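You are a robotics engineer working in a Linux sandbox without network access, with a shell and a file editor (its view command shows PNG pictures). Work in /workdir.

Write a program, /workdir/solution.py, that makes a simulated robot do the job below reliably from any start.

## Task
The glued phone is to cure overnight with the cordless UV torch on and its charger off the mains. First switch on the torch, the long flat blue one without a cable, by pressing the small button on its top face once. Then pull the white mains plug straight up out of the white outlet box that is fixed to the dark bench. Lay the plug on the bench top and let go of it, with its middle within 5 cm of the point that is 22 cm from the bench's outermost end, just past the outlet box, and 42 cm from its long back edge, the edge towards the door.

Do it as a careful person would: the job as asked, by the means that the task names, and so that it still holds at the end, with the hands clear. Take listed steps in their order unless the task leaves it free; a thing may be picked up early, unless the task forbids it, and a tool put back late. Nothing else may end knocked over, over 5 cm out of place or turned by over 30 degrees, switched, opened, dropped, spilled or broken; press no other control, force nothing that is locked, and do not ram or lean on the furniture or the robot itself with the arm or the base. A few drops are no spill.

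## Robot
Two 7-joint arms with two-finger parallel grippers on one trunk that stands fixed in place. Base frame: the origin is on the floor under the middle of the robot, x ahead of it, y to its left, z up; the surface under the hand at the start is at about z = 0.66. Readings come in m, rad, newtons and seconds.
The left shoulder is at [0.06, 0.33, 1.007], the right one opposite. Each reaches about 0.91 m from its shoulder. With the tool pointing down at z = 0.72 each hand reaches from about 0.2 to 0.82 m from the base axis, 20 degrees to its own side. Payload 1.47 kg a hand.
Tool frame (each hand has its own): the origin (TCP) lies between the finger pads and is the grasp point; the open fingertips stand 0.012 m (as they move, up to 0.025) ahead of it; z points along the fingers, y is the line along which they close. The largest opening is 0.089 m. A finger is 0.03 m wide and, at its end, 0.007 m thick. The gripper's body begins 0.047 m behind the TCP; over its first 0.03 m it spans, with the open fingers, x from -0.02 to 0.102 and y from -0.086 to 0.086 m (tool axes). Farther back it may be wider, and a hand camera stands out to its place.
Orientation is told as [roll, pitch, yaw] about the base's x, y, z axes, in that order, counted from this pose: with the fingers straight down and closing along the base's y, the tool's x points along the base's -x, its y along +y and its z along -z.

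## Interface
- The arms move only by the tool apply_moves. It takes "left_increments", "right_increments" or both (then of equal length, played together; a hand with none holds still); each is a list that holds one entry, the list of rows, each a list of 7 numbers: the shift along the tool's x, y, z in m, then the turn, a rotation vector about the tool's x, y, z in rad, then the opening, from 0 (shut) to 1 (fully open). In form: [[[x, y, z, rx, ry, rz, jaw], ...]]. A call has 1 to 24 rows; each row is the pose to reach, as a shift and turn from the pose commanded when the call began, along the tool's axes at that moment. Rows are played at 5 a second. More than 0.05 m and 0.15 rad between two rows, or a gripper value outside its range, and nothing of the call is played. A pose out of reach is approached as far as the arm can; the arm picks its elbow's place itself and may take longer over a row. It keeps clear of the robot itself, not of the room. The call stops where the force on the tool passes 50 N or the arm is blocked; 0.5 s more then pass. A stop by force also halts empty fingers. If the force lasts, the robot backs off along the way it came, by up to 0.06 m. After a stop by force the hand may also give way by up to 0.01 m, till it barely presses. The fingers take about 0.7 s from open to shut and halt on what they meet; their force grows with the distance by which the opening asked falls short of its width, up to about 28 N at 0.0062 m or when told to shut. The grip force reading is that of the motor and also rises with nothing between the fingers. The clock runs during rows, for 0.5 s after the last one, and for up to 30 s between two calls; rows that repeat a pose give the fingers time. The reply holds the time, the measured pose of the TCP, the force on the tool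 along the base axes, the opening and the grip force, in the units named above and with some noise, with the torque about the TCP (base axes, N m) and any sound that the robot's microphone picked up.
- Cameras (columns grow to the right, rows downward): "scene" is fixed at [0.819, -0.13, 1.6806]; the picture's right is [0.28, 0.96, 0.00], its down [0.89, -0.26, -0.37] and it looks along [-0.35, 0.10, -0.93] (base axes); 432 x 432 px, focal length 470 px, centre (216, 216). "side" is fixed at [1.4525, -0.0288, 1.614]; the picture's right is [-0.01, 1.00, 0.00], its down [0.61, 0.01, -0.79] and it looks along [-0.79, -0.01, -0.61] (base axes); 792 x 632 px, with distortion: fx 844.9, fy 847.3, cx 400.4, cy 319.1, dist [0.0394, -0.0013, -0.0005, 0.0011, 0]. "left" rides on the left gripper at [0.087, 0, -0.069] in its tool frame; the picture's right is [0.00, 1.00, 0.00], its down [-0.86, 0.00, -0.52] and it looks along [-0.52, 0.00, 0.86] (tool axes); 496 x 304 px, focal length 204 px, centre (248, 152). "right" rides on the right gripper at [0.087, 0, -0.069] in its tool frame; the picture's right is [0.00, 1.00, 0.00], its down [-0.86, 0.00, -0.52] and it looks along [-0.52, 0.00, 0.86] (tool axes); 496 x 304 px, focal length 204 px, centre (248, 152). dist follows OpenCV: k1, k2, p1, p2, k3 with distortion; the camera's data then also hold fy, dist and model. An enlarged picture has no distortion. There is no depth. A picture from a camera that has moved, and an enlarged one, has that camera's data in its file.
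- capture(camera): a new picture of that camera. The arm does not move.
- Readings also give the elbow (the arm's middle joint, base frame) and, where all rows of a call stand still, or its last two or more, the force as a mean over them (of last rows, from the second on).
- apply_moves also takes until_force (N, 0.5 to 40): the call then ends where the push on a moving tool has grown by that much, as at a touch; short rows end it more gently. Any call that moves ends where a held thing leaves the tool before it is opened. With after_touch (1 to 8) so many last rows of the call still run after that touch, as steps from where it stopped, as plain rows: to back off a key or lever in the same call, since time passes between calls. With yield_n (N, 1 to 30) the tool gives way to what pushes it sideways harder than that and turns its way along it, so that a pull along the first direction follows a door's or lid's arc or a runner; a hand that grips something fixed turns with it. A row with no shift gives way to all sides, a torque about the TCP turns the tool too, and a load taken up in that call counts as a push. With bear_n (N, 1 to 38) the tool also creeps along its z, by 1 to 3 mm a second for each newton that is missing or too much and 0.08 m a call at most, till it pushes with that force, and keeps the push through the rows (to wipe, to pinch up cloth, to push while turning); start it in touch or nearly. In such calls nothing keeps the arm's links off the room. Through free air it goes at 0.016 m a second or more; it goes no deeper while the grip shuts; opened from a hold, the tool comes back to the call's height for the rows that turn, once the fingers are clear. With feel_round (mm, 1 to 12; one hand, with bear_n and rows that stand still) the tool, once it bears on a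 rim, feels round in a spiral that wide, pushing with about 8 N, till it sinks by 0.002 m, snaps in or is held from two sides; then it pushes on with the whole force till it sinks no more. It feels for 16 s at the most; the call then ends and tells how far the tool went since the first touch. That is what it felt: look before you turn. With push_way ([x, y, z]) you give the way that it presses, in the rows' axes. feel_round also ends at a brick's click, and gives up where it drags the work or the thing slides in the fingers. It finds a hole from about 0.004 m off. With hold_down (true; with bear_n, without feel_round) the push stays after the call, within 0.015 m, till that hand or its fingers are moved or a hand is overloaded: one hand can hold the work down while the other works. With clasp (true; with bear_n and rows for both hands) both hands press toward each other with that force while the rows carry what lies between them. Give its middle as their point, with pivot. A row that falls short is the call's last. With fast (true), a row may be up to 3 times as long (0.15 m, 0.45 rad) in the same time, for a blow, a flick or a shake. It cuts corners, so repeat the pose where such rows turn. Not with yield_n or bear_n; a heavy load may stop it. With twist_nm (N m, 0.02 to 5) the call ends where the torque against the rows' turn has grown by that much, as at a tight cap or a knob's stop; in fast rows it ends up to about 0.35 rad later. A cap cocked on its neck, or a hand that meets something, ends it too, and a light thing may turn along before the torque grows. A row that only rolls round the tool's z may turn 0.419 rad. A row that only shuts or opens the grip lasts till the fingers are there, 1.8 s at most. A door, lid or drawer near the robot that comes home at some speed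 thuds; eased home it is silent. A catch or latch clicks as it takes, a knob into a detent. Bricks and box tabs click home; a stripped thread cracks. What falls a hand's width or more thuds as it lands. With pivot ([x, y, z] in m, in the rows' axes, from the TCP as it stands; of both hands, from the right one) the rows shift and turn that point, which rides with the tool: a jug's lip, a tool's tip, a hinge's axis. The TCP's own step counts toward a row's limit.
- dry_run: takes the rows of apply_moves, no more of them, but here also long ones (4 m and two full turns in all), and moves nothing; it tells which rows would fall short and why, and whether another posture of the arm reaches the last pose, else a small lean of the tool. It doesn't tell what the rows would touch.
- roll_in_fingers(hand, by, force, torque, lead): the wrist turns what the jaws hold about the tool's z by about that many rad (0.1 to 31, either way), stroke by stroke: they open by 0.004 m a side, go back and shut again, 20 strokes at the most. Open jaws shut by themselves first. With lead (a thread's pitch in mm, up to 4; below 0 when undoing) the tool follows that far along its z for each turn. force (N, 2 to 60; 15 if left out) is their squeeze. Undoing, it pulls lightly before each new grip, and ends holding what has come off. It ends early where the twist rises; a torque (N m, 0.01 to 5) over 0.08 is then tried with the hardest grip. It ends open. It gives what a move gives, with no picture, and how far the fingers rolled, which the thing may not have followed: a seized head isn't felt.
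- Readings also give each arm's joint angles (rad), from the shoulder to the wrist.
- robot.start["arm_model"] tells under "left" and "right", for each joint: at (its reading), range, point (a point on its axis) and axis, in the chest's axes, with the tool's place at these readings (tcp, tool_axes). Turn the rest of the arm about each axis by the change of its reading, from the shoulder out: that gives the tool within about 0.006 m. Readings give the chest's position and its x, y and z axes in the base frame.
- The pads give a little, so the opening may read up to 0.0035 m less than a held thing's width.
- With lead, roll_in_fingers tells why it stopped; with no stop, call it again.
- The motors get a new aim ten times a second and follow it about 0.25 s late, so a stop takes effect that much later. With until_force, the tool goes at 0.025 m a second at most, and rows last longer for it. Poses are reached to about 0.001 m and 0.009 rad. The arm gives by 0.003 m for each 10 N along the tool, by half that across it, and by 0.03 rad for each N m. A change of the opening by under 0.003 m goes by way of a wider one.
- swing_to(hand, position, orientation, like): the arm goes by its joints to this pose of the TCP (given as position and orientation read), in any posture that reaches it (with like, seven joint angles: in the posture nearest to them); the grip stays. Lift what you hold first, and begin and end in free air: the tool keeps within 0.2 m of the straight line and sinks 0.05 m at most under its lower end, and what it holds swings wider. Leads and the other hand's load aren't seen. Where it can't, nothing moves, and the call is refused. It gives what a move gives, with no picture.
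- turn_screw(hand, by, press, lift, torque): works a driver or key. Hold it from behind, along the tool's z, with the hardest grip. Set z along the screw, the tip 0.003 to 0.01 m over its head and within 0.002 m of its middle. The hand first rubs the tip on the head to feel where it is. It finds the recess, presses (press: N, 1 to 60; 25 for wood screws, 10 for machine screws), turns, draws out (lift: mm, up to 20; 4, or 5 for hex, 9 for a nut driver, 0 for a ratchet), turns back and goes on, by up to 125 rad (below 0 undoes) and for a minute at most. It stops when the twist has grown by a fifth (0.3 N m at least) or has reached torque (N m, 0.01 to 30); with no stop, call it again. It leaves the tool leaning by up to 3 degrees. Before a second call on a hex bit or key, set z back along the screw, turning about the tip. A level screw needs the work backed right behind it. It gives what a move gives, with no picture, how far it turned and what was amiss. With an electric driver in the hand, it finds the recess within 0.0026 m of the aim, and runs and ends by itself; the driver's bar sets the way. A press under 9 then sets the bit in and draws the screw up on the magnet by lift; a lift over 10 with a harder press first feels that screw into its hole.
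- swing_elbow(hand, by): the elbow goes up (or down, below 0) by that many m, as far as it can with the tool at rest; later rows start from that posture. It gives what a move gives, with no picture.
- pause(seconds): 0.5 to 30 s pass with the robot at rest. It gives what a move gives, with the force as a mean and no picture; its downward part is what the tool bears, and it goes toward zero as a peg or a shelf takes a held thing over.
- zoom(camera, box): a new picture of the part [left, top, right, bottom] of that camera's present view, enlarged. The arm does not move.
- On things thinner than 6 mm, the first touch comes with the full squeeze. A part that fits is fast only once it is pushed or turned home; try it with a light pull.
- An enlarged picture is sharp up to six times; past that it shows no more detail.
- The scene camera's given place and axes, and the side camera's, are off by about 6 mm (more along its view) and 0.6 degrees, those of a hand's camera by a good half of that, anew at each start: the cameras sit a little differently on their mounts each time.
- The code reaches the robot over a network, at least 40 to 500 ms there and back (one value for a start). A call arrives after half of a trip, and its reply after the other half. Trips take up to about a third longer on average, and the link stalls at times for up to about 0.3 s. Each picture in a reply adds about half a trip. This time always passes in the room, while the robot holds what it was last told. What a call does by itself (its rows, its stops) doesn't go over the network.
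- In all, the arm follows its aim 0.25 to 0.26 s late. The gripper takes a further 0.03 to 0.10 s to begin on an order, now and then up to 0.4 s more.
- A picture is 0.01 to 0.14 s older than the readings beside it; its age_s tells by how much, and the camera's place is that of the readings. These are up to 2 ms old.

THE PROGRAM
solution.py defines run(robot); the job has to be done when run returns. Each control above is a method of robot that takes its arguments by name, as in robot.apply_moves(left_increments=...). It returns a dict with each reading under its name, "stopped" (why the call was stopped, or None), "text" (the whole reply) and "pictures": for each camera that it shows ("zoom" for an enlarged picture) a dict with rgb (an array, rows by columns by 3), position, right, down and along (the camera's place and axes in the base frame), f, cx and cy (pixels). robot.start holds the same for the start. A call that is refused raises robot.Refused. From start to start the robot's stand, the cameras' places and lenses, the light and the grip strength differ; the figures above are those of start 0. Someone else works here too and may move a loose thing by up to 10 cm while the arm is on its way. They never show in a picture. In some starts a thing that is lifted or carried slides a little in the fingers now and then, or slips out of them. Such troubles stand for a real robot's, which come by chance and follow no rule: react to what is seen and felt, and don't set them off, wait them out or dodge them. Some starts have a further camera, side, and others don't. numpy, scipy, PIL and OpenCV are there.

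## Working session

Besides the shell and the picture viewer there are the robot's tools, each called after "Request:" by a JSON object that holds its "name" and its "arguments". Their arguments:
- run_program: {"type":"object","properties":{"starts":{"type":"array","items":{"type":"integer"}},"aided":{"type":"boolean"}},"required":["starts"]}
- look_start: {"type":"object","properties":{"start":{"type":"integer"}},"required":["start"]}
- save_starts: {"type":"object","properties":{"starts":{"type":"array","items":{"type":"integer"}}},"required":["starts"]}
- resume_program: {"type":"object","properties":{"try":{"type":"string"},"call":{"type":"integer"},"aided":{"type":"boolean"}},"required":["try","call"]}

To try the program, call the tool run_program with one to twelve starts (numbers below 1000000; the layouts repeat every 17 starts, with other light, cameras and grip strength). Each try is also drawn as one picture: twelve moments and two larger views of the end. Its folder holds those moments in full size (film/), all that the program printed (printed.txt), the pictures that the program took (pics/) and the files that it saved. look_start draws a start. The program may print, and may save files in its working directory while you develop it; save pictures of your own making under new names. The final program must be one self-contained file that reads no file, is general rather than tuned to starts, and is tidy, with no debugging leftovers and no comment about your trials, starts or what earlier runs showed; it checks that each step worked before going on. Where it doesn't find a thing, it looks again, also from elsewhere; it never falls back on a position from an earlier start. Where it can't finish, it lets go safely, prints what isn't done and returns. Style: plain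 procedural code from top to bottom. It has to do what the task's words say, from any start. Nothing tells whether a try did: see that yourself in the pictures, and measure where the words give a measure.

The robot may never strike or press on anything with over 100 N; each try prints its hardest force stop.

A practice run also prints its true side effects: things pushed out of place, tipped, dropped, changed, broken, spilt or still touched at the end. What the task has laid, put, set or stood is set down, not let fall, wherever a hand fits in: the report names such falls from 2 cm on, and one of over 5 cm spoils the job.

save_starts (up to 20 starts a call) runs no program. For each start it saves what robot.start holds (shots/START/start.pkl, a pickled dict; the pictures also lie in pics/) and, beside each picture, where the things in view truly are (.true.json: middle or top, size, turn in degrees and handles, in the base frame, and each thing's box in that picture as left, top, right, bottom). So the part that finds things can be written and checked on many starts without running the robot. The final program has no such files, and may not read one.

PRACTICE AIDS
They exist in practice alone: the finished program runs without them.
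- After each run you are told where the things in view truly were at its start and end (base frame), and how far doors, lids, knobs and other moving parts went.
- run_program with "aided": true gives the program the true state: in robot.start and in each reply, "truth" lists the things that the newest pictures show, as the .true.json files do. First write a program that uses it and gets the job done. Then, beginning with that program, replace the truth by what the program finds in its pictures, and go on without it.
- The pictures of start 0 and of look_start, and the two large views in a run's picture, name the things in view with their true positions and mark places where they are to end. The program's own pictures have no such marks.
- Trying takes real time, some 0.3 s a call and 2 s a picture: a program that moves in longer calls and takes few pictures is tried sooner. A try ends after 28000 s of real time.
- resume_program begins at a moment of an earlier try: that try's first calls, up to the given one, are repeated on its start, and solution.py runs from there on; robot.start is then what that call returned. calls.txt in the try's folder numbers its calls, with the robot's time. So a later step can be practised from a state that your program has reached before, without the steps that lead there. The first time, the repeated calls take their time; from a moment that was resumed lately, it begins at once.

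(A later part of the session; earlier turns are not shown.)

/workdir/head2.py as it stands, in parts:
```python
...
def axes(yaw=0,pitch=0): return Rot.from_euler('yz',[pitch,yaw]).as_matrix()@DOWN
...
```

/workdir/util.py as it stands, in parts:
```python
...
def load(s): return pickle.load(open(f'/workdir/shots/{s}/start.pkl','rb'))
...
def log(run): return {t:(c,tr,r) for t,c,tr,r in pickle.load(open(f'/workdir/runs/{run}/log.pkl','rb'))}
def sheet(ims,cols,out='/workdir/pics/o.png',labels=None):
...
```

View /workdir/pics/o.png

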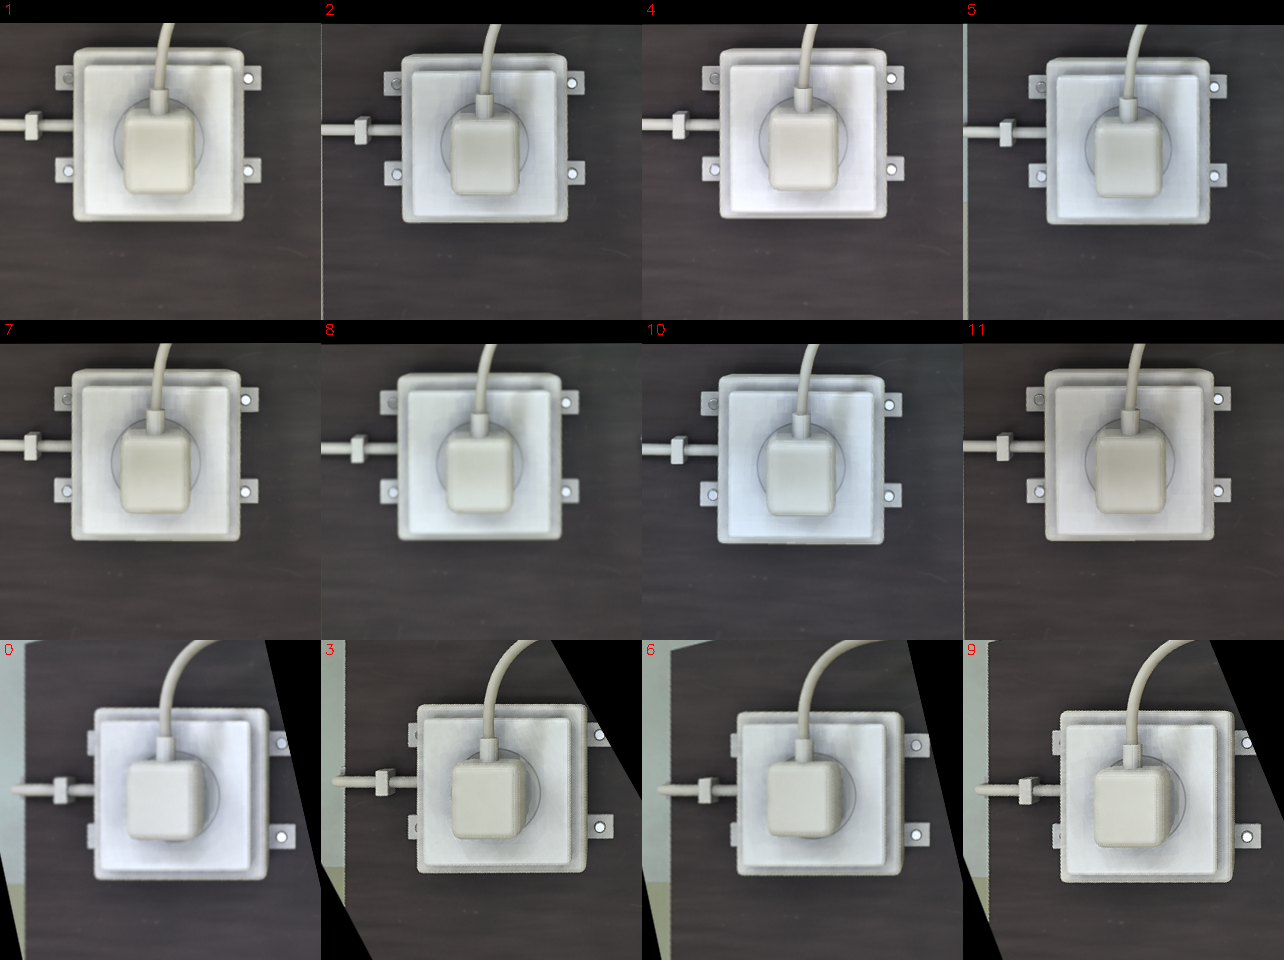

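```bash
cd /workdir && grep -h -c "click" runs/008_start*/printed.txt | tr '\n' ' '; echo; grep -H "OFF" runs/008_start*/printed.txt | cut -c1-230; python - <<'E'
from util import *
s=load(0)
for h in ('left','right'):
    m=s['arm_model'][h]
    print(m if not isinstance(m,dict) else {k:v for k,v in m.items()})
for k in range(17):
    s=load(k); print(k,s['left_position'],s['left_orientation'],s['right_position'],s['right_orientation'],np.round(s['left_joint angles'],1),np.round(s['right_joint angles'],1))
print(load(0).keys())
E
```

```text
1 1 0 1 1 1 1 1 1 1 1 1 
runs/008_start0/printed.txt:OFF 0.0112 0.114 38.1 [0.7509, -0.2189, 0.9524] [0.017, -0.019, -1.459] F [0.2, 0.0, 0.2] 0.0888 0.1 None ['right hand out of reach, approached as far as the arm can: row 14 (row 14: the arm is stretche
runs/008_start0/printed.txt:OFF 0.0309 1.348 39.3 [0.7516, -0.2182, 0.9506] [0.017, -0.019, -1.348] F [0.0, -0.1, 1.3] 0.0888 0.0 None ['right hand out of reach, approached as far as the arm can: row 2 (row 2: the arm is stretched
runs/008_start1/printed.txt:OFF 0.0042 0.000 1.5 [0.4539, 0.2216, 1.0599] [0.0, 0.0, 0.0] F [0.0, -0.1, 0.3] 0.0888 0.1 None [] ([0.705, -0.25, 0.802], -90.0, 0) [0.47, 0.123, 0.786]
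runs/008_start1/printed.txt:OFF 0.0040 0.000 3.3 [0.4467, 0.1179, 1.0606] [0.0, 0.0, 0.0] F [0.5, -0.2, 0.4] 0.0888 0.1 None [] ([0.705, -0.25, 0.802], -90.0, 0) [0.47, 0.123, 0.786]
runs/008_start1/printed.txt:OFF 0.0038 0.004 30.7 [0.4028, 0.2824, 1.0607] [0.002, 0.003, -0.002] F [0.0, 0.3, -0.1] 0.0887 0.1 None [] ([0.705, -0.25, 0.802], -90.0, 0) [0.47, 0.123, 0.786]
runs/008_start1/printed.txt:OFF 0.0037 0.002 32.5 [0.551, -0.2667, 1.0787] [0.0, -0.002, 0.0] F [0.8, 0.0, -0.2] 0.089 0.0 None [] ([0.705, -0.25, 0.802], -90.0, 0) [0.47, 0.123, 0.786]
runs/008_start1/printed.txt:OFF 0.0038 0.002 34.4 [0.5531, -0.1719, 1.081] [0.0, 0.0, -0.002] F [-0.9, 0.1, -0.4] 0.089 0.1 None [] ([0.705, -0.25, 0.802], -90.0, 0) [0.47, 0.123, 0.786]
runs/008_start1/printed.txt:OFF 0.0041 0.007 36.5 [0.6826, -0.2468, 1.0831] [-0.001, -0.293, 0.002] F [-0.6, 0.8, -0.3] 0.089 0.0 None [] ([0.705, -0.25, 0.802], -90.0, 0) [0.47, 0.123, 0.786]
runs/008_start1/printed.txt:OFF 0.0043 0.009 73.4 [0.638, -0.1372, 0.9375] [-0.005, 0.002, 0.007] F [0.7, -0.7, -0.5] 0.0887 0.1 None [] ([0.618, -0.146, 0.781], -47.0, 11) [0.47, 0.123, 0.786]
runs/008_start11/printed.txt:OFF 0.0030 0.002 39.4 [0.685, -0.2026, 1.0805] [0.002, -0.3, -0.002] F [-0.1, 0.2, 0.3] 0.0885 0.0 None [] ([0.705, -0.2, 0.802], -90.0, 0) [0.47, 0.173, 0.786]
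runs/008_start2/printed.txt:OFF 0.0030 0.004 7.9 [0.4637, 0.1933, 0.8975] [-0.002, 0.0, 1.757] F [-0.4, -0.5, -0.2] 0.0887 0.0 None [] ([0.705, -0.2, 0.802], -90.0, 0) [0.47, 0.173, 0.786]
runs/008_start2/printed.txt:OFF 0.0033 0.003 31.8 [0.4006, 0.2775, 1.058] [0.002, 0.0, 0.002] F [-0.5, 0.0, -0.4] 0.0888 0.0 None [] ([0.705, -0.2, 0.802], -90.0, 0) [0.47, 0.173, 0.786]
runs/008_start2/printed.txt:OFF 0.0031 0.000 33.8 [0.5503, -0.2669, 1.0799] [0.0, 0.0, 0.0] F [-0.4, 0.7, 0.5] 0.0889 0.1 None [] ([0.705, -0.2, 0.802], -90.0, 0) [0.47, 0.173, 0.786]
runs/008_start2/printed.txt:OFF 0.0032 0.000 35.8 [0.5477, -0.1722, 1.0801] [0.0, 0.0, 0.0] F [-0.1, 0.2, 0.1] 0.0889 0.1 None [] ([0.705, -0.2, 0.802], -90.0, 0) [0.47, 0.173, 0.786]
runs/008_start3/printed.txt:OFF 0.0260 0.284 41.6 [0.751, -0.2168, 0.9675] [0.039, -0.045, -1.293] F [-0.3, -0.4, -0.6] 0.0886 0.1 None ['right hand out of reach, approached as far as the arm can: row 12 (row 12: joint 1 at its en
runs/008_start3/printed.txt:OFF 0.0331 1.055 43.5 [0.753, -0.2146, 0.962] [0.037, -0.047, -1.054] F [-1.2, 0.5, -0.2] 0.0886 0.1 None ['right hand out of reach, approached as far as the arm can: row 3 (row 3: joint 1 at its end (1
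runs/008_start4/printed.txt:OFF 0.0030 0.000 1.9 [0.4489, 0.2174, 1.0589] [0.0, 0.0, 0.0] F [-0.1, -0.8, -0.7] 0.0888 0.0 None [] ([0.705, -0.25, 0.802], -90.0, 0) [0.47, 0.123, 0.786]
runs/008_start4/printed.txt:OFF 0.0046 0.000 3.6 [0.4542, 0.1214, 1.0587] [0.0, 0.0, 0.0] F [-0.2, 0.0, 0.6] 0.0888 0.0 None [] ([0.705, -0.25, 0.802], -90.0, 0) [0.47, 0.123, 0.786]
runs/008_start4/printed.txt:OFF 0.0033 0.002 7.7 [0.4632, 0.1429, 0.8972] [0.0, 0.002, 1.761] F [0.2, -0.6, 0.3] 0.0888 0.0 None [] ([0.705, -0.25, 0.802], -90.0, 0) [0.47, 0.123, 0.786]
runs/008_start4/printed.txt:OFF 0.0031 0.005 13.4 [0.4613, 0.117, 0.8626] [0.003, 0.087, 0.192] F [-0.2, -0.8, 0.3] 0.0 22.9 None [] ([0.705, -0.25, 0.802], -90.0, 0) [0.47, 0.123, 0.786]
runs/008_start4/printed.txt:OFF 0.0069 0.006 27.9 [0.46, 0.1137, 0.9089] [0.002, 0.091, 0.185] F [0.1, -0.1, 0.0] 0.0 22.5 None [] ([0.705, -0.25, 0.802], -90.0, 0) [0.47, 0.123, 0.786]
runs/008_start4/printed.txt:OFF 0.0064 0.003 30.1 [0.4022, 0.2844, 1.0641] [0.002, -0.002, -0.002] F [0.6, -0.2, -0.4] 0.0889 0.0 None [] ([0.705, -0.25, 0.802], -90.0, 0) [0.47, 0.123, 0.786]
runs/008_start4/printed.txt:OFF 0.0032 0.000 31.9 [0.5522, -0.2689, 1.0779] [0.0, 0.0, 0.0] F [0.9, 0.7, -0.1] 0.0887 0.1 None [] ([0.705, -0.25, 0.802], -90.0, 0) [0.47, 0.123, 0.786]
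runs/008_start4/printed.txt:OFF 0.0036 0.002 35.6 [0.6861, -0.2514, 1.0851] [0.0, -0.3, 0.002] F [-0.3, -0.1, -0.1] 0.0887 0.1 None [] ([0.705, -0.25, 0.802], -90.0, 0) [0.47, 0.123, 0.786]
runs/008_start4/printed.txt:OFF 0.0045 0.003 39.5 [0.7009, -0.2714, 0.941] [-0.002, 0.002, -1.572] F [-0.1, -0.3, -1.1] 0.0887 0.1 None [] ([0.705, -0.25, 0.802], -90.0, 0) [0.47, 0.123, 0.786]
runs/008_start4/printed.txt:OFF 0.0043 0.005 71.2 [0.6398, -0.1437, 0.9378] [0.001, -0.002, -0.004] F [-0.3, 0.5, 0.6] 0.0889 0.1 None [] ([0.618, -0.145, 0.781], -46.0, 12) [0.47, 0.123, 0.786]
runs/008_start6/printed.txt:OFF 0.0107 0.113 38.3 [0.7531, -0.2186, 0.9524] [0.026, -0.017, -1.462] F [-0.2, -0.3, 0.0] 0.0888 0.1 None ['right hand out of reach, approached as far as the arm can: row 14 (row 14: the arm is stretc
runs/008_start6/printed.txt:OFF 0.0287 1.344 39.6 [0.7535, -0.2166, 0.9514] [0.026, -0.019, -1.344] F [-0.1, 0.9, -1.2] 0.0888 0.1 None ['right hand out of reach, approached as far as the arm can: row 2 (row 2: the arm is stretche
runs/008_start7/printed.txt:OFF 0.0043 0.000 3.4 [0.4499, 0.1177, 1.0636] [0.0, 0.0, 0.0] F [1.4, 0.2, -0.5] 0.0888 0.1 None [] ([0.705, -0.25, 0.802], -90.0, 0) [0.47, 0.123, 0.786]
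runs/008_start7/printed.txt:OFF 0.0033 0.005 29.9 [0.397, 0.2813, 1.0597] [0.0, 0.002, 0.005] F [0.8, -1.0, -0.7] 0.0888 0.0 None [] ([0.705, -0.25, 0.802], -90.0, 0) [0.47, 0.123, 0.786]
runs/008_start7/printed.txt:OFF 0.0039 0.008 39.7 [0.7028, -0.2715, 0.9449] [0.0, -0.007, -1.574] F [-0.2, 0.2, -0.1] 0.0889 0.1 None [] ([0.705, -0.25, 0.802], -90.0, 0) [0.47, 0.123, 0.786]
runs/008_start8/printed.txt:OFF 0.0036 0.000 3.6 [0.4471, 0.1199, 1.0579] [0.0, 0.0, 0.0] F [0.7, 0.3, 0.0] 0.089 0.1 None [] ([0.705, -0.2, 0.802], -90.0, 0) [0.47, 0.173, 0.786]
runs/008_start8/printed.txt:OFF 0.0036 0.002 29.0 [0.4643, 0.1647, 0.9121] [0.002, 0.09, 0.19] F [-0.2, -0.3, -0.4] 0.0 22.0 None [] ([0.705, -0.2, 0.802], -90.0, 0) [0.47, 0.173, 0.786]
runs/008_start8/printed.txt:OFF 0.0041 0.004 31.0 [0.3989, 0.2838, 1.0609] [-0.003, 0.002, 0.001] F [-0.4, -1.0, 0.0] 0.0888 0.0 None [] ([0.705, -0.2, 0.802], -90.0, 0) [0.47, 0.173, 0.786]
runs/008_start9/printed.txt:OFF 0.0216 0.228 40.5 [0.7512, -0.2173, 0.9631] [0.039, -0.038, -1.349] F [0.0, 0.3, 0.0] 0.0886 0.0 None ['right hand out of reach, approached as far as the arm can: row 13 (row 13: joint 1 at its end 
runs/008_start9/printed.txt:OFF 0.0320 1.179 42.0 [0.7525, -0.2147, 0.9594] [0.035, -0.033, -1.179] F [0.2, 0.7, 0.4] 0.0886 0.1 None ['right hand out of reach, approached as far as the arm can: row 2 (row 2: joint 1 at its end (1
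{'at': [1.07495, -0.52971, -0.41556, 2.1293, -0.20595, 1.50552, -2.41693], 'range': [[-3.05433, 3.05433], [-2.02458, 2.05949], [-3.05433, 3.05433], [-0.05236, 3.15905], [-3.05433, 3.05433], [-1.65806, 3.10669], [-3.05433, 3.05433]], 'point': [[0.06, 0.33, 0.0], [0.06, 0.33, 0.0], [-0.0104, 0.4602, 0.2528], [0.0279, 0.4338, 0.2771], [0.298, 0.2159, 0.3305], [0.298, 0.2159, 0.3305], [0.3549, 0.1655, 0.2335]], 'axis': [[0.0, 0.0, -1.0], [0.8796, 0.4758, 0.0], [0.2404, -0.4444, -0.863], [0.6389, 0.7417, -0.204], [-0.7471, 0.6615, 0.0653], [0.6629, 0.7487, 0.0001], [0.0, -0.0001, 1.0]], 'slides': [False, False, False, False, False, False, False], 'tcp': [0.3549, 0.1655, 0.0837], 'tool_axes': [[-1.0, 0.0001, 0.0], [0.0001, 1.0, 0.0001], [0.0, 0.0001, -1.0]]}
{'at': [-1.34984, 0.42795, 1.69018, 1.91916, -0.44209, 1.30254, -2.66425], 'range': [[-3.05433, 3.05433], [-2.02458, 2.05949], [-3.05433, 3.05433], [-0.05236, 3.15905], [-3.05433, 3.05433], [-1.65806, 3.10669], [-3.05433, 3.05433]], 'point': [[0.06, -0.33, 0.0], [0.06, -0.33, 0.0], [0.0866, -0.4486, 0.2666], [0.1363, -0.4317, 0.2692], [0.4615, -0.3012, 0.2463], [0.4615, -0.3012, 0.2463], [0.5291, -0.2664, 0.1493]], 'axis': [[0.0, 0.0, 1.0], [0.9757, 0.2191, 0.0], [0.0909, -0.4049, 0.9098], [-0.3141, 0.8553, 0.412], [0.8572, 0.4421, -0.2642], [-0.4585, 0.8887, -0.0006], [0.001, -0.0001, -1.0]], 'slides': [False, False, False, False, False, False, False], 'tcp': [0.5293, -0.2664, -0.0005], 'tool_axes': [[-1.0, 0.001, -0.001], [0.001, 1.0, -0.0001], [0.001, -0.0001, -1.0]]}
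0 [0.3552, 0.1654, 1.0909] [0.0, 0.0, 0.0] [0.529, -0.2665, 1.0065] [0.0, -0.002, -0.002] [ 1.1 -0.5 -0.4  2.1 -0.2  1.5 -2.4] [-1.3  0.4  1.7  1.9 -0.4  1.3 -2.7]
1 [0.4364, 0.1538, 1.0715] [0.0, 0.0, 0.0] [0.4078, -0.2187, 1.0532] [0.0, 0.0, -0.002] [ 0.7 -0.2 -0.2  2.  -0.1  1.4 -2.7] [ 1.4 -0.6 -0.8  2.2 -0.4  1.5 -2.4]
2 [0.4251, 0.1826, 1.0685] [0.0, 0.0, 0.0] [0.4091, -0.2167, 1.0988] [0.0, 0.0, 0.0] [ 0.7 -0.3 -0.3  2.  -0.1  1.4 -2.7] [ 1.4 -0.6 -0.8  2.  -0.4  1.6 -2.4]
3 [0.4395, 0.1448, 1.0001] [0.0, 0.0, 0.0] [0.3983, -0.2354, 1.0966] [0.0, 0.0, 0.0] [ 0.7 -0.2 -0.2  2.1 -0.   1.2 -2.7] [ 1.3 -0.7 -0.7  2.1 -0.4  1.6 -2.4]
4 [0.3831, 0.0815, 1.0885] [0.0, 0.0, 0.0] [0.4188, -0.262, 1.0867] [0.0, 0.0, 0.0] [ 0.7 -0.2 -0.   1.9  0.   1.4 -2.5] [ 1.5 -0.8 -0.9  2.  -0.6  1.7 -2.4]
5 [0.4227, 0.1888, 1.0302] [0.0, 0.0, 0.0] [0.3577, -0.1593, 1.0982] [0.001, 0.0, 0.0] [ 0.7 -0.3 -0.3  2.2 -0.1  1.3 -2.7] [ 1.1 -0.5 -0.4  2.1 -0.2  1.5 -2.4]
6 [0.4192, 0.1963, 1.0244] [0.0, 0.0, 0.0] [0.5315, -0.2743, 1.0006] [0.0, -0.002, -0.002] [ 0.7 -0.3 -0.3  2.2 -0.1  1.3 -2.7] [-1.4  0.4  1.7  1.9 -0.4  1.3 -2.7]
7 [0.4454, 0.1257, 1.0109] [0.0, 0.0, 0.0] [0.441, -0.3204, 1.0491] [0.0, 0.0, 0.0] [ 0.9 -0.1 -0.4  2.1 -0.1  1.2 -2.6] [ 1.1 -0.6 -0.8  2.1 -0.4  1.4 -2.7]
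8 [0.3643, 0.1439, 1.0916] [0.0, 0.0, 0.0] [0.4184, -0.1982, 1.0459] [0.0, -0.001, -0.002] [ 1.1 -0.5 -0.4  2.1 -0.2  1.5 -2.4] [ 1.4 -0.5 -0.8  2.1 -0.4  1.4 -2.4]
9 [0.4387, 0.1471, 1.0479] [0.0, 0.0, 0.0] [0.4228, -0.1884, 1.0115] [0.0, 0.0, 0.0] [ 0.7 -0.2 -0.2  2.  -0.   1.3 -2.7] [ 1.4 -0.5 -0.9  2.2 -0.4  1.3 -2.4]
10 [0.3798, 0.0958, 1.1063] [0.0, 0.0, 0.0] [0.4167, -0.2013, 1.0391] [0.0, -0.001, -0.002] [ 0.7 -0.3 -0.   1.9 -0.   1.5 -2.5] [ 1.4 -0.6 -0.8  2.2 -0.4  1.4 -2.4]
11 [0.4406, 0.1411, 1.0324] [0.0, 0.0, 0.0] [0.4767, -0.2764, 1.0174] [0.0, 0.0, 0.0] [ 0.7 -0.2 -0.2  2.  -0.   1.3 -2.6] [ 1.6 -0.7 -1.1  2.1 -0.6  1.4 -2.5]
12 [0.4414, 0.1386, 1.0097] [0.0, 0.0, 0.0] [0.4076, -0.2194, 1.0553] [0.0, 0.0, 0.0] [ 0.7 -0.2 -0.2  2.1 -0.   1.2 -2.6] [ 1.4 -0.6 -0.8  2.1 -0.4  1.5 -2.4]
13 [0.46, 0.1842, 1.0692] [0.0, 0.0, 0.0] [0.364, -0.1449, 1.0981] [0.0, 0.0, 0.0] [ 1.1 -0.2 -0.7  1.9 -0.2  1.4 -2.7] [ 1.  -0.4 -0.4  2.1 -0.2  1.5 -2.4]
14 [0.3843, 0.0753, 1.0872] [0.0, 0.0, 0.0] [0.4124, -0.2102, 1.0542] [0.0, 0.0, -0.002] [ 0.8 -0.2 -0.1  1.9 -0.   1.4 -2.4] [ 1.4 -0.6 -0.8  2.1 -0.4  1.5 -2.4]
15 [0.4456, 0.1256, 1.0489] [0.0, 0.0, 0.0] [0.4221, -0.1901, 1.0511] [0.0, -0.001, -0.002] [ 0.8 -0.2 -0.3  2.  -0.1  1.3 -2.6] [ 1.4 -0.5 -0.8  2.1 -0.4  1.4 -2.4]
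16 [0.3665, 0.1379, 1.0792] [0.0, 0.0, 0.0] [0.3549, -0.1652, 1.1048] [0.0, 0.0, 0.0] [ 1.1 -0.4 -0.4  2.1 -0.2  1.4 -2.4] [ 1.1 -0.5 -0.4  2.1 -0.2  1.5 -2.4]
dict_keys(['stopped', 'text', 'time', 'left_position', 'left_orientation', 'left_force', 'left_ft_torque', 'left_grip_width', 'left_grasp_force', 'left_joint angles', 'left_elbow', 'right_position', 'right_orientation', 'right_force', 'right_ft_torque', 'right_grip_width', 'right_grasp_force', 'right_joint angles', 'right_elbow', 'chest position', 'chest axes', 'pictures', 'arm_model'])
```

```bash
cd /workdir && python -c "
from util import *
ims=[];lab=[]
for s in (0,1,2,3,9,10):
    l=log(f'008_start{s}')
    ims.append(l['corner'][0]['rgb']); lab.append(f'{s}')
sheet(ims,3,labels=lab)
"
```

```text
(no output)
```

View /workdir/pics/o.png

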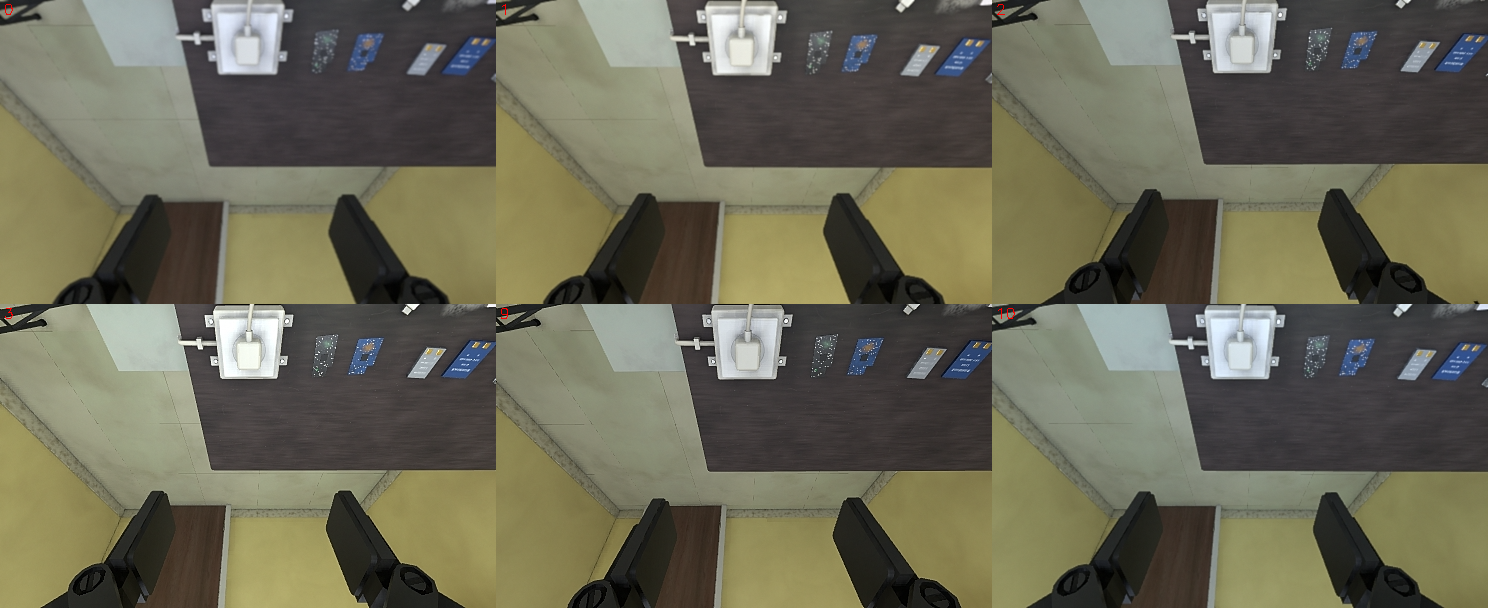

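```bash
cd /workdir && grep -v OFF runs/008_start2/printed.txt | head -7 | cut -c1-330; echo; grep -v OFF runs/008_start5/printed.txt | head -6 | cut -c1-330; ls runs/008_start2; ls runs
```

```text
torch 7.9 [0.4637, 0.1933, 0.8975] [-0.002, 0.0, 1.757] F [-0.4, -0.5, -0.2] 0.0887 0.0 None ['taken'] ([0.705, -0.2, 0.802], -90.0, 0) [0.47, 0.173, 0.786]
torch 12.4 [0.4905, 0.1771, 0.8967] [0.0, 0.002, 0.192] F [0.7, 0.4, 0.1] 0.0887 0.0 None ['taken'] ([0.705, -0.2, 0.802], -90.0, 0) [0.47, 0.173, 0.786]
hover 16.0 [0.4632, 0.1696, 0.8252] [-0.002, 0.092, 0.185] F [0.3, -0.1, -0.7] 0.0002 18.6 None ['taken'] ([0.705, -0.2, 0.802], -90.0, 0) [0.47, 0.173, 0.786]
press 22.2 [0.4635, 0.1689, 0.8341] [-0.002, 0.091, 0.185] F [-0.6, -0.2, 0.1] 0.0002 18.7 None ['heard: click'] ([0.705, -0.2, 0.802], -90.0, 0) [0.47, 0.173, 0.786]
press 28.2 [0.4639, 0.1689, 0.8434] [-0.002, 0.092, 0.185] F [-0.1, -0.3, 1.0] 0.0002 18.8 None [] ([0.705, -0.2, 0.802], -90.0, 0) [0.47, 0.173, 0.786]
corner 37.9 [0.6856, -0.2016, 1.0828] [0.0, -0.302, 0.0] F [-0.3, -0.4, -1.0] 0.0889 0.1 None ['taken'] ([0.705, -0.2, 0.802], -90.0, 0) [0.47, 0.173, 0.786]
box 42.1 [0.7058, -0.2191, 0.9414] [-0.003, -0.002, -1.569] F [-0.1, -0.1, 0.5] 0.0889 0.1 None ['taken'] ([0.705, -0.2, 0.802], -90.0, 0) [0.47, 0.173, 0.786]

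torch 7.4 [0.4668, 0.191, 0.8969] [0.002, 0.003, 1.755] F [0.6, -0.2, 0.1] 0.0888 0.1 None ['taken'] ([0.705, -0.2, 0.802], -90.0, 0) [0.47, 0.173, 0.786]
torch 11.5 [0.4892, 0.1766, 0.8961] [0.003, -0.004, 0.197] F [0.0, -0.9, -0.8] 0.0888 0.0 None ['taken'] ([0.705, -0.2, 0.802], -90.0, 0) [0.47, 0.173, 0.786]
hover 14.6 [0.4646, 0.1685, 0.8222] [0.002, 0.092, 0.187] F [0.8, 0.8, -0.2] 0.0 22.4 None ['taken'] ([0.705, -0.2, 0.802], -90.0, 0) [0.47, 0.173, 0.786]
press 20.5 [0.4644, 0.1685, 0.8338] [0.002, 0.091, 0.188] F [-0.7, 0.2, -0.2] 0.0 22.8 None ['a touch in row 20; it went on from row 22', 'heard: click'] ([0.705, -0.2, 0.802], -90.0, 0) [0.47, 0.173, 0.786]
press 26.3 [0.4643, 0.1676, 0.8417] [0.002, 0.092, 0.187] F [-0.5, 0.4, 0.1] 0.0 22.3 None [] ([0.705, -0.2, 0.802], -90.0, 0) [0.47, 0.173, 0.786]
corner 35.6 [0.6851, -0.2001, 1.0834] [-0.005, -0.298, 0.0] F [0.1, -0.6, -0.1] 0.0887 0.1 None ['taken'] ([0.705, -0.2, 0.802], -90.0, 0) [0.47, 0.173, 0.786]
calls.txt
film
film.png
log.pkl
pics
printed.txt
solution.py
002_start1
003_start0
004_start0
005_start0
006_start0
007_start0
008_start0
008_start1
008_start10
008_start11
008_start2
008_start3
008_start4
008_start5
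008_start6
008_start7
008_start8
008_start9
009_start3
```

```bash
cd /workdir && head -9 runs/008_start10/printed.txt | cut -c1-330; grep -n "" runs/008_start10/calls.txt | sed -n 10,20p | cut -c1-200
```

```text
torch 7.5 [0.4678, 0.1436, 0.8944] [0.0, 0.0, 1.764] F [-0.3, 0.8, 0.3] 0.0889 0.1 None ['taken'] ([0.705, -0.25, 0.802], -90.0, 0) [0.47, 0.123, 0.786]
torch 11.5 [0.4897, 0.126, 0.8967] [0.004, 0.002, 0.19] F [-0.5, 0.5, 1.0] 0.0889 0.1 None ['taken'] ([0.705, -0.25, 0.802], -90.0, 0) [0.47, 0.123, 0.786]
hover 14.3 [0.4639, 0.1186, 0.824] [-0.002, 0.089, 0.187] F [-0.1, 0.3, 0.6] 0.0 16.5 None ['taken'] ([0.705, -0.25, 0.802], -90.0, 0) [0.47, 0.123, 0.786]
press 20.2 [0.4638, 0.1195, 0.8334] [-0.002, 0.089, 0.187] F [-0.5, 0.4, -0.3] 0.0 17.0 None [] ([0.705, -0.25, 0.802], -90.0, 0) [0.47, 0.123, 0.786]
press 26.0 [0.4629, 0.1195, 0.8428] [-0.002, 0.089, 0.187] F [-0.4, 0.0, -0.6] 0.0 16.7 None [] ([0.705, -0.25, 0.802], -90.0, 0) [0.47, 0.123, 0.786]
corner 34.7 [0.686, -0.2519, 1.0808] [0.002, -0.297, -0.002] F [0.1, 0.0, 0.1] 0.089 0.0 None ['taken'] ([0.705, -0.25, 0.802], -90.0, 0) [0.47, 0.123, 0.786]
box 38.6 [0.7053, -0.2689, 0.942] [0.007, 0.0, -1.569] F [-0.2, -0.5, 0.0] 0.089 0.0 None ['taken'] ([0.705, -0.25, 0.802], -90.0, 0) [0.47, 0.123, 0.786]
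box 42.5 [0.7253, -0.2508, 0.9426] [-0.002, 0.002, 0.002] F [0.2, 0.1, 0.7] 0.089 0.0 None ['taken'] ([0.705, -0.25, 0.802], -90.0, 0) [0.47, 0.123, 0.786]
plate 49.3 [0.705, -0.2496, 0.8204] [0.0, 0.002, 0.0] F [-1.0, 0.0, 0.6] 0.0578 0.2 stopped in row 20 (right hand): the force on the tool changed by as much as was asked; the [] ([0.705, -0.25, 0.802], -90.0, 0) [0.47, 0.123, 0.786]
10:10 11.6 s zoom
11:11 13.0 s apply_moves
12:12 14.3 s apply_moves
13:13 14.4 s capture
14:14 20.2 s apply_moves
15:15 26.0 s apply_moves
16:16 27.3 s apply_moves
17:17 29.5 s apply_moves
18:18 31.2 s apply_moves
19:19 31.3 s capture
20:20 32.9 s apply_moves
```

```bash
cd /workdir && cat > see.py <<'E'
import cv2
import numpy as np
from scipy import ndimage
from scipy.spatial.transform import Rotation

UP = np.array([0.0, 0.0, 1.0])
DOWN = np.diag([-1.0, 1.0, -1.0])


def heading(angle):
    return np.array([np.cos(angle), np.sin(angle), 0.0])


def project(picture, points):
    offset = np.asarray(points) - picture["position"]
    depth = np.maximum(offset @ picture["along"], 1e-6)
    return (picture["cx"] + picture["f"] * (offset @ picture["right"]) / depth,
            picture["cy"] + picture["f"] * (offset @ picture["down"]) / depth)


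def sample(picture, image, points):
    """The values of an image that belongs to the picture, at a grid of points in the room."""
    u, v = project(picture, points)
    return cv2.remap(image, np.clip(u - 0.5, -9, 9999).astype("f4"), np.clip(v - 0.5, -9, 9999).astype("f4"), cv2.INTER_LINEAR)


def clear_of_fingers(picture, position, axes, width):
    """Marks the pixels that the hand's own fingers do not hide."""
    clear = np.ones(picture["rgb"].shape[:2], "f4")
    for side in (-1, 1):
        corners = [(x, side * y, z) for x in (-0.02, 0.02)
                   for y, z in ((width / 2 - 0.005, 0.03), (width / 2 + 0.015, 0.03), (width / 2 - 0.005, -0.047), (0.1, -0.047))]
        pixels = np.transpose(project(picture, position + np.array(corners) @ axes.T))
        cv2.fillConvexPoly(clear, cv2.convexHull(pixels.astype("i4")), 0)
    return clear


def top_view(picture, middle, reach, cell):
    """The picture laid on the level plane through middle: rows run along x, columns along y."""
    steps = np.arange(-reach, reach, cell)
    points = middle + np.stack(np.meshgrid(steps, steps, [0.0], indexing="ij"), -1)[:, :, 0]
    return {"points": points, "cell": cell,
            "rgb": sample(picture, picture["rgb"].astype("f4") / 255, points),
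            "seen": sample(picture, picture["clear"], points) > 0.99}


def disc(view, diameter):
    size = 2 * int(diameter / view["cell"] / 2) + 1
    return cv2.getStructuringElement(cv2.MORPH_ELLIPSE, (size, size))


def patches(view, mask, thinnest):
    """The connected parts of a mask that are nowhere thinner than thinnest, each with its bounding rectangle."""
    labels, count = ndimage.label(cv2.morphologyEx(mask.astype("u1"), cv2.MORPH_OPEN, disc(view, thinnest)))
    found = []
    for label in range(1, count + 1):
        part = labels == label
        points = view["points"][part]
        (x, y), (a, b), angle = cv2.minAreaRect(points[:, :2].astype("f4") * 1000)
        a, b = a / 1000 + view["cell"], b / 1000 + view["cell"]
        found.append({"mask": part, "centroid": points.mean(0), "middle": np.array([x / 1000, y / 1000, points[0, 2]]),
                      "length": max(a, b), "width": min(a, b), "angle": np.radians(angle + 90 * (b > a)),
                      "fill": len(points) * view["cell"] ** 2 / (a * b)})
    return found


def common_height(first, second, points, heights):
    """The height at which what the first picture shows at these points agrees best with the second picture."""
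    rays = points.reshape(-1, 3) - first["position"]
    rays = rays[np.linspace(0, len(rays) - 1, 20000).astype(int)].reshape(100, 200, 3)
    details = []
    for picture in (first, second):
        grey = picture["rgb"].astype("f4").mean(2)
        details.append(np.dstack([ndimage.gaussian_filter(grey, 1) - ndimage.gaussian_filter(grey, 5), picture["clear"]]))
    a = sample(first, details[0], first["position"] + rays)
    scores = []
    for z in heights:
        b = sample(second, details[1], first["position"] + rays * (z - first["position"][2]) / rays[..., 2:])
        both = a[..., 1] * b[..., 1] > 0.99
        p, q = a[both, 0], b[both, 0]
        scores.append(p @ q / np.sqrt((p @ p) * (q @ q) + 1e-9))
    return heights[np.argmax(scores)], max(scores)


def find_torch(view):
    """The long blue patch; its angle points from the wide end to the narrow one."""
    hue, saturation, value = cv2.split(cv2.cvtColor(cv2.GaussianBlur(view["rgb"], (0, 0), 1), cv2.COLOR_RGB2HSV))
    found = []
    for least in range(194, 216, 3):
        blue = (hue > least) & (hue < least + 30) & (saturation > 0.33) & (value > 0.3) & view["seen"]
        found += [part for part in patches(view, ndimage.binary_fill_holes(blue), 0.01)
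                  if 0.1 < part["length"] < 0.17 and 0.03 < part["width"] < 0.06 and part["fill"] > 0.6]
    if not found:
        return None
    torch = max(found, key=lambda part: np.median(hue[part["mask"]]) + 20 * part["fill"])
    points = view["points"][torch["mask"]] - torch["centroid"]
    axis = np.linalg.eigh(points.T @ points)[1][:, 2]
    axis *= np.sign(((points @ axis) ** 3).sum())
    return {**torch, "angle": np.arctan2(axis[1], axis[0])}


def find_button(view):
    """The dark window in the torch's button, with the torch's direction and the side that the button is on."""
    torch = find_torch(view)
    if torch is None:
        return None
    blue = cv2.GaussianBlur(view["rgb"][..., 2], (0, 0), 0.001 / view["cell"])
    dent = 1 - blue / (cv2.morphologyEx(blue, cv2.MORPH_CLOSE, disc(view, 0.008)) + 1e-6)
    body = cv2.morphologyEx(torch["mask"].astype("u1"), cv2.MORPH_CLOSE, disc(view, 0.02))
    dent *= cv2.erode(body, disc(view, 0.002))
    if dent.max() < 0.2:
        return None
    labels, _ = ndimage.label(dent > 0.6 * dent.max())
    points = view["points"][labels == labels.flat[dent.argmax()]]
    if np.ptp(points, axis=0).max() > 0.016:
        return None
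    middle = points.mean(0)
    return {"middle": middle, "angle": torch["angle"], "body": view["points"][torch["mask"]],
            "side": np.sign((middle - torch["centroid"]) @ heading(torch["angle"] + np.pi / 2))}
E
cat > t2.py <<'E'
from util import log,sheet
from see import *
import time
def T(tr,n): return [t for t in tr if t['name']==n][0]
CAMP=np.array([0.087,0,-0.069]); 
def prep(c,w=0.089):
    c={k:(np.array(v) if isinstance(v,list) else v) for k,v in c.items()}
    if c['f']<215:
        M=np.array([[0,1,0],[-0.857,0,-0.515],[-0.515,0,0.857]])
        R=np.array([c['right'],c['down'],c['along']]).T@M
        c['clear']=clear_of_fingers(c,c['position']-R@CAMP,R,w)
    else: c['clear']=np.ones(c['rgb'].shape[:2],'f4')
    return c
if __name__=='__main__':
  for s in range(12):
    l=log(f'008_start{s}'); t0=time.time()
    a,b=prep(l['surveyL0'][0]),prep(l['surveyL1'][0])
    v=top_view(b,np.array([0.55,0.15,0.7]),0.4,0.002)
    z,sc=common_height(b,a,v['points'][v['seen']],np.arange(0.6,0.95,0.003))
    v=top_view(b,np.array([0.55,0.15,z+0.015]),0.4,0.002); t=find_torch(v)
    zt,st=common_height(b,a,v['points'][t['mask']],np.arange(z,z+0.06,0.001))
    tr=np.array(T(l['surveyL1'][1],'uv curing torch')['centre']); bt=np.array(T(l['surveyL1'][1],'uv torch button')['centre'])
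    seen=[]
    for k in (0,1):
        c=prep(l[f'torchz{k}'][0]); v=top_view(c,np.array([*t['centroid'][:2],zt]),0.11,0.0005); bu=find_button(v); seen.append(bu)
    S=[complex(*q['middle'][:2]) for q in seen]; e=np.exp(1j*np.array([1.76,0.19])); bb=(S[0]-S[1])/(e[0]-e[1]); P=S[0]-e[0]*bb
    print(s,f"{z:.3f} {sc:.2f} zt {zt:.3f} {st:.2f}",np.round((t['middle']-tr)[:2]*1000),f"{t['length']:.3f} {t['width']:.3f} {t['fill']:.2f} ang {t['angle']:.2f}",[round(q['angle'],2) for q in seen],[q['side'] for q in seen],'b',np.round(bb*1000,1),'err',np.round((P-complex(*bt[:2]))*1000,1),round(time.time()-t0,1))
E
python t2.py
```

```text
0 0.777 0.72 zt 0.786 0.80 [-3.  4.] 0.140 0.046 0.74 ang 0.10 [np.float64(0.08), np.float64(0.08)] [np.float64(1.0), np.float64(1.0)] b (1.8+2.8j) err (0.6+0.1j) 0.9
1 0.768 0.78 zt 0.778 0.67 [-3.  1.] 0.136 0.046 0.75 ang 0.09 [np.float64(0.08), np.float64(0.08)] [np.float64(1.0), np.float64(1.0)] b (7.9+5.7j) err (7.6-4j) 1.0
2 0.777 0.73 zt 0.787 0.78 [-6. -2.] 0.138 0.047 0.75 ang 0.10 [np.float64(0.09), np.float64(0.09)] [np.float64(1.0), np.float64(1.0)] b (-1.8-1.5j) err (0.9-0.8j) 0.8
3 0.771 0.75 zt 0.777 0.84 [-3.  1.] 0.139 0.046 0.76 ang 0.11 [np.float64(0.1), np.float64(0.09)] [np.float64(1.0), np.float64(1.0)] b (9.5+6.1j) err (8.3-3.5j) 1.4
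4 0.777 0.78 zt 0.786 0.71 [-1.  1.] 0.137 0.046 0.76 ang 0.09 [np.float64(0.08), np.float64(0.08)] [np.float64(1.0), np.float64(1.0)] b (7.5+6.6j) err (8.1-4j) 1.6
5 0.777 0.76 zt 0.786 0.71 [-2.  1.] 0.138 0.046 0.77 ang 0.10 [np.float64(0.09), np.float64(0.09)] [np.float64(1.0), np.float64(1.0)] b (2.3+0.8j) err (0.9-0j) 1.7
6 0.777 0.78 zt 0.784 0.86 [-1.  0.] 0.141 0.046 0.78 ang 0.10 [np.float64(0.08), np.float64(0.08)] [np.float64(1.0), np.float64(1.0)] b (3.3-0.4j) err (1.3-0j) 1.6
7 0.777 0.76 zt 0.786 0.74 [-4.  2.] 0.137 0.047 0.74 ang 0.09 [np.float64(0.08), np.float64(0.08)] [np.float64(1.0), np.float64(1.0)] b (2.3+2j) err (-1-0.4j) 1.5
8 0.771 0.77 zt 0.780 0.77 [-7.  1.] 0.136 0.045 0.77 ang 0.11 [np.float64(0.1), np.float64(0.1)] [np.float64(1.0), np.float64(1.0)] b (3.2+5.8j) err (6.7-3.6j) 1.1
9 0.780 0.74 zt 0.787 0.81 [-8.  2.] 0.139 0.046 0.79 ang 0.11 [np.float64(0.09), np.float64(0.09)] [np.float64(1.0), np.float64(1.0)] b (4.2+8.9j) err (8-4.5j) 1.7
10 0.771 0.78 zt 0.779 0.73 [-4.  2.] 0.138 0.047 0.75 ang 0.10 [np.float64(0.09), np.float64(0.08)] [np.float64(1.0), np.float64(1.0)] b (1.8+1j) err (-0-0.7j) 1.4
11 0.768 0.74 zt 0.778 0.76 [-1.  4.] 0.136 0.044 0.76 ang 0.10 [np.float64(0.09), np.float64(0.09)] [np.float64(1.0), np.float64(1.0)] b (4.2+4.1j) err (0.7+0.1j) 1.6
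```

```bash
cd /workdir && cat > t3.py <<'E'
from t2 import *
ims=[]
for s in (0,1,3,4,8,9):
    l=log(f'008_start{s}')
    bt=np.array(T(l['surveyL1'][1],'uv torch button')['centre'])
    for k in (0,1):
        c=prep(l[f'torchz{k}'][0]); v=top_view(c,bt,0.11,0.0005); bu=find_button(v); t=find_torch(v)
        im=(v['rgb']*255).astype('u1').copy()
        cs,_=cv2.findContours(t['mask'].astype('u1'),cv2.RETR_LIST,cv2.CHAIN_APPROX_NONE); cv2.drawContours(im,cs,-1,(255,255,0),1)
        r,cc=((bu['middle']-v['points'][0,0])/v['cell'])[:2]; cv2.circle(im,(int(cc),int(r)),3,(255,0,0),-1)
        ims.append(im[100:420,100:320])
sheet(ims,6)
E
python t3.py
```

```text
(no output)
```

View /workdir/pics/o.png

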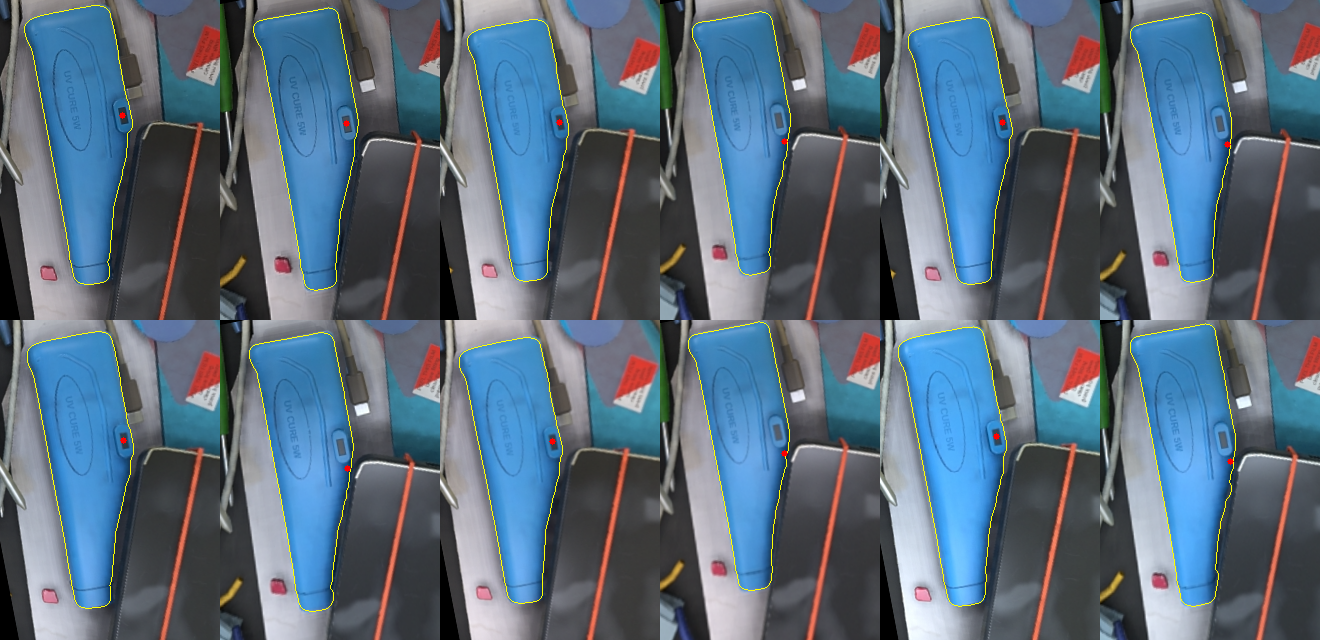

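```bash
cd /workdir && python - <<'E'
s=open('see.py').read()
a=s.index('    blue = cv2.GaussianBlur(view["rgb"][..., 2]'); b=s.index('    middle = points.mean(0)\n    return {"middle": middle, "angle"')
s=s[:a]+'''    blueness = cv2.GaussianBlur(view["rgb"][..., 2] - view["rgb"][..., 0], (0, 0), 0.0006 / view["cell"])
    blueness /= np.median(blueness[torch["mask"]])
    depth = sum(0.05 * (ndimage.binary_fill_holes(blueness > level) & (blueness <= level)) for level in np.arange(0.1, 0.9, 0.05))
    depth = depth * cv2.dilate(torch["mask"].astype("u1"), disc(view, 0.006))
    if depth.max() < 0.15:
        return None
    labels, _ = ndimage.label(depth > 0.4 * depth.max())
    points = view["points"][labels == labels.flat[depth.argmax()]]
    print('   depth',round(depth.max(),2),np.ptp(points, axis=0)[:2].round(4), 'other',round(depth[labels != labels.flat[depth.argmax()]].max(),2),end='')
    if not 0.003 < np.ptp(points, axis=0).max() < 0.016:
        return None
'''+s[b:]
open('see.py','w').write(s)
E
sed -i 's/,\[round(q\[.angle.\],2) for q in seen\],\[q\[.side.\] for q in seen\]//' t2.py; python t2.py
```

```text
   depth 0.6 [0.007  0.0035] other 0.2   depth 0.75 [0.0075 0.004 ] other 0.30 0.777 0.72 zt 0.786 0.80 [-3.  4.] 0.140 0.046 0.74 ang 0.10 b (1.7+2.7j) err (0.7+0.3j) 2.6
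   depth 0.5 [0.0065 0.003 ] other 0.15   depth 0.7 [0.0075 0.004 ] other 0.251 0.768 0.78 zt 0.778 0.67 [-3.  1.] 0.136 0.046 0.75 ang 0.09 b (2.6-0.9j) err (0.2+0.1j) 2.2
   depth 0.55 [0.007  0.0035] other 0.2   depth 0.6 [0.0075 0.004 ] other 0.22 0.777 0.73 zt 0.787 0.78 [-6. -2.] 0.138 0.047 0.75 ang 0.10 b (-1.7-1.4j) err (1-0.8j) 2.2
   depth 0.5 [0.007  0.0035] other 0.15   depth 0.65 [0.0075 0.004 ] other 0.253 0.771 0.75 zt 0.777 0.84 [-3.  1.] 0.139 0.046 0.76 ang 0.11 b (4.4-0.5j) err (0.7+0.1j) 2.4
   depth 0.5 [0.007 0.003] other 0.15   depth 0.65 [0.007  0.0035] other 0.254 0.777 0.78 zt 0.786 0.71 [-1.  1.] 0.137 0.046 0.76 ang 0.09 b (2.5+0.2j) err (0.9-0.4j) 2.5
   depth 0.5 [0.007  0.0035] other 0.15   depth 0.6 [0.0075 0.004 ] other 0.25 0.777 0.76 zt 0.786 0.71 [-2.  1.] 0.138 0.046 0.77 ang 0.10 b (2.3+0.8j) err (1-0j) 2.2
   depth 0.5 [0.007  0.0035] other 0.15   depth 0.6 [0.0075 0.0035] other 0.26 0.777 0.78 zt 0.784 0.86 [-1.  0.] 0.141 0.046 0.78 ang 0.10 b (3.3-0.4j) err (1.3-0j) 2.4
   depth 0.55 [0.007  0.0035] other 0.2   depth 0.6 [0.0075 0.004 ] other 0.27 0.777 0.76 zt 0.786 0.74 [-4.  2.] 0.137 0.047 0.74 ang 0.09 b (2.3+1.9j) err (-1-0.3j) 2.4
   depth 0.6 [0.007  0.0035] other 0.2   depth 0.6 [0.007  0.0035] other 0.28 0.771 0.77 zt 0.780 0.77 [-7.  1.] 0.136 0.045 0.77 ang 0.11 b (-1.7-0.8j) err (-0.5+0j) 2.4
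   depth 0.55 [0.007  0.0035] other 0.2   depth 0.6 [0.0075 0.004 ] other 0.29 0.780 0.74 zt 0.787 0.81 [-8.  2.] 0.139 0.046 0.79 ang 0.11 b (-0.8+2.4j) err (0.6-0.8j) 2.4
   depth 0.5 [0.007  0.0035] other 0.15   depth 0.65 [0.0075 0.0035] other 0.2510 0.771 0.78 zt 0.779 0.73 [-4.  2.] 0.138 0.047 0.75 ang 0.10 b (2+1.2j) err (0.2-0.8j) 2.0
   depth 0.6 [0.007  0.0035] other 0.2   depth 0.75 [0.0075 0.0035] other 0.311 0.768 0.74 zt 0.778 0.76 [-1.  4.] 0.136 0.044 0.76 ang 0.10 b (4.2+4.2j) err (0.9+0j) 2.2
```

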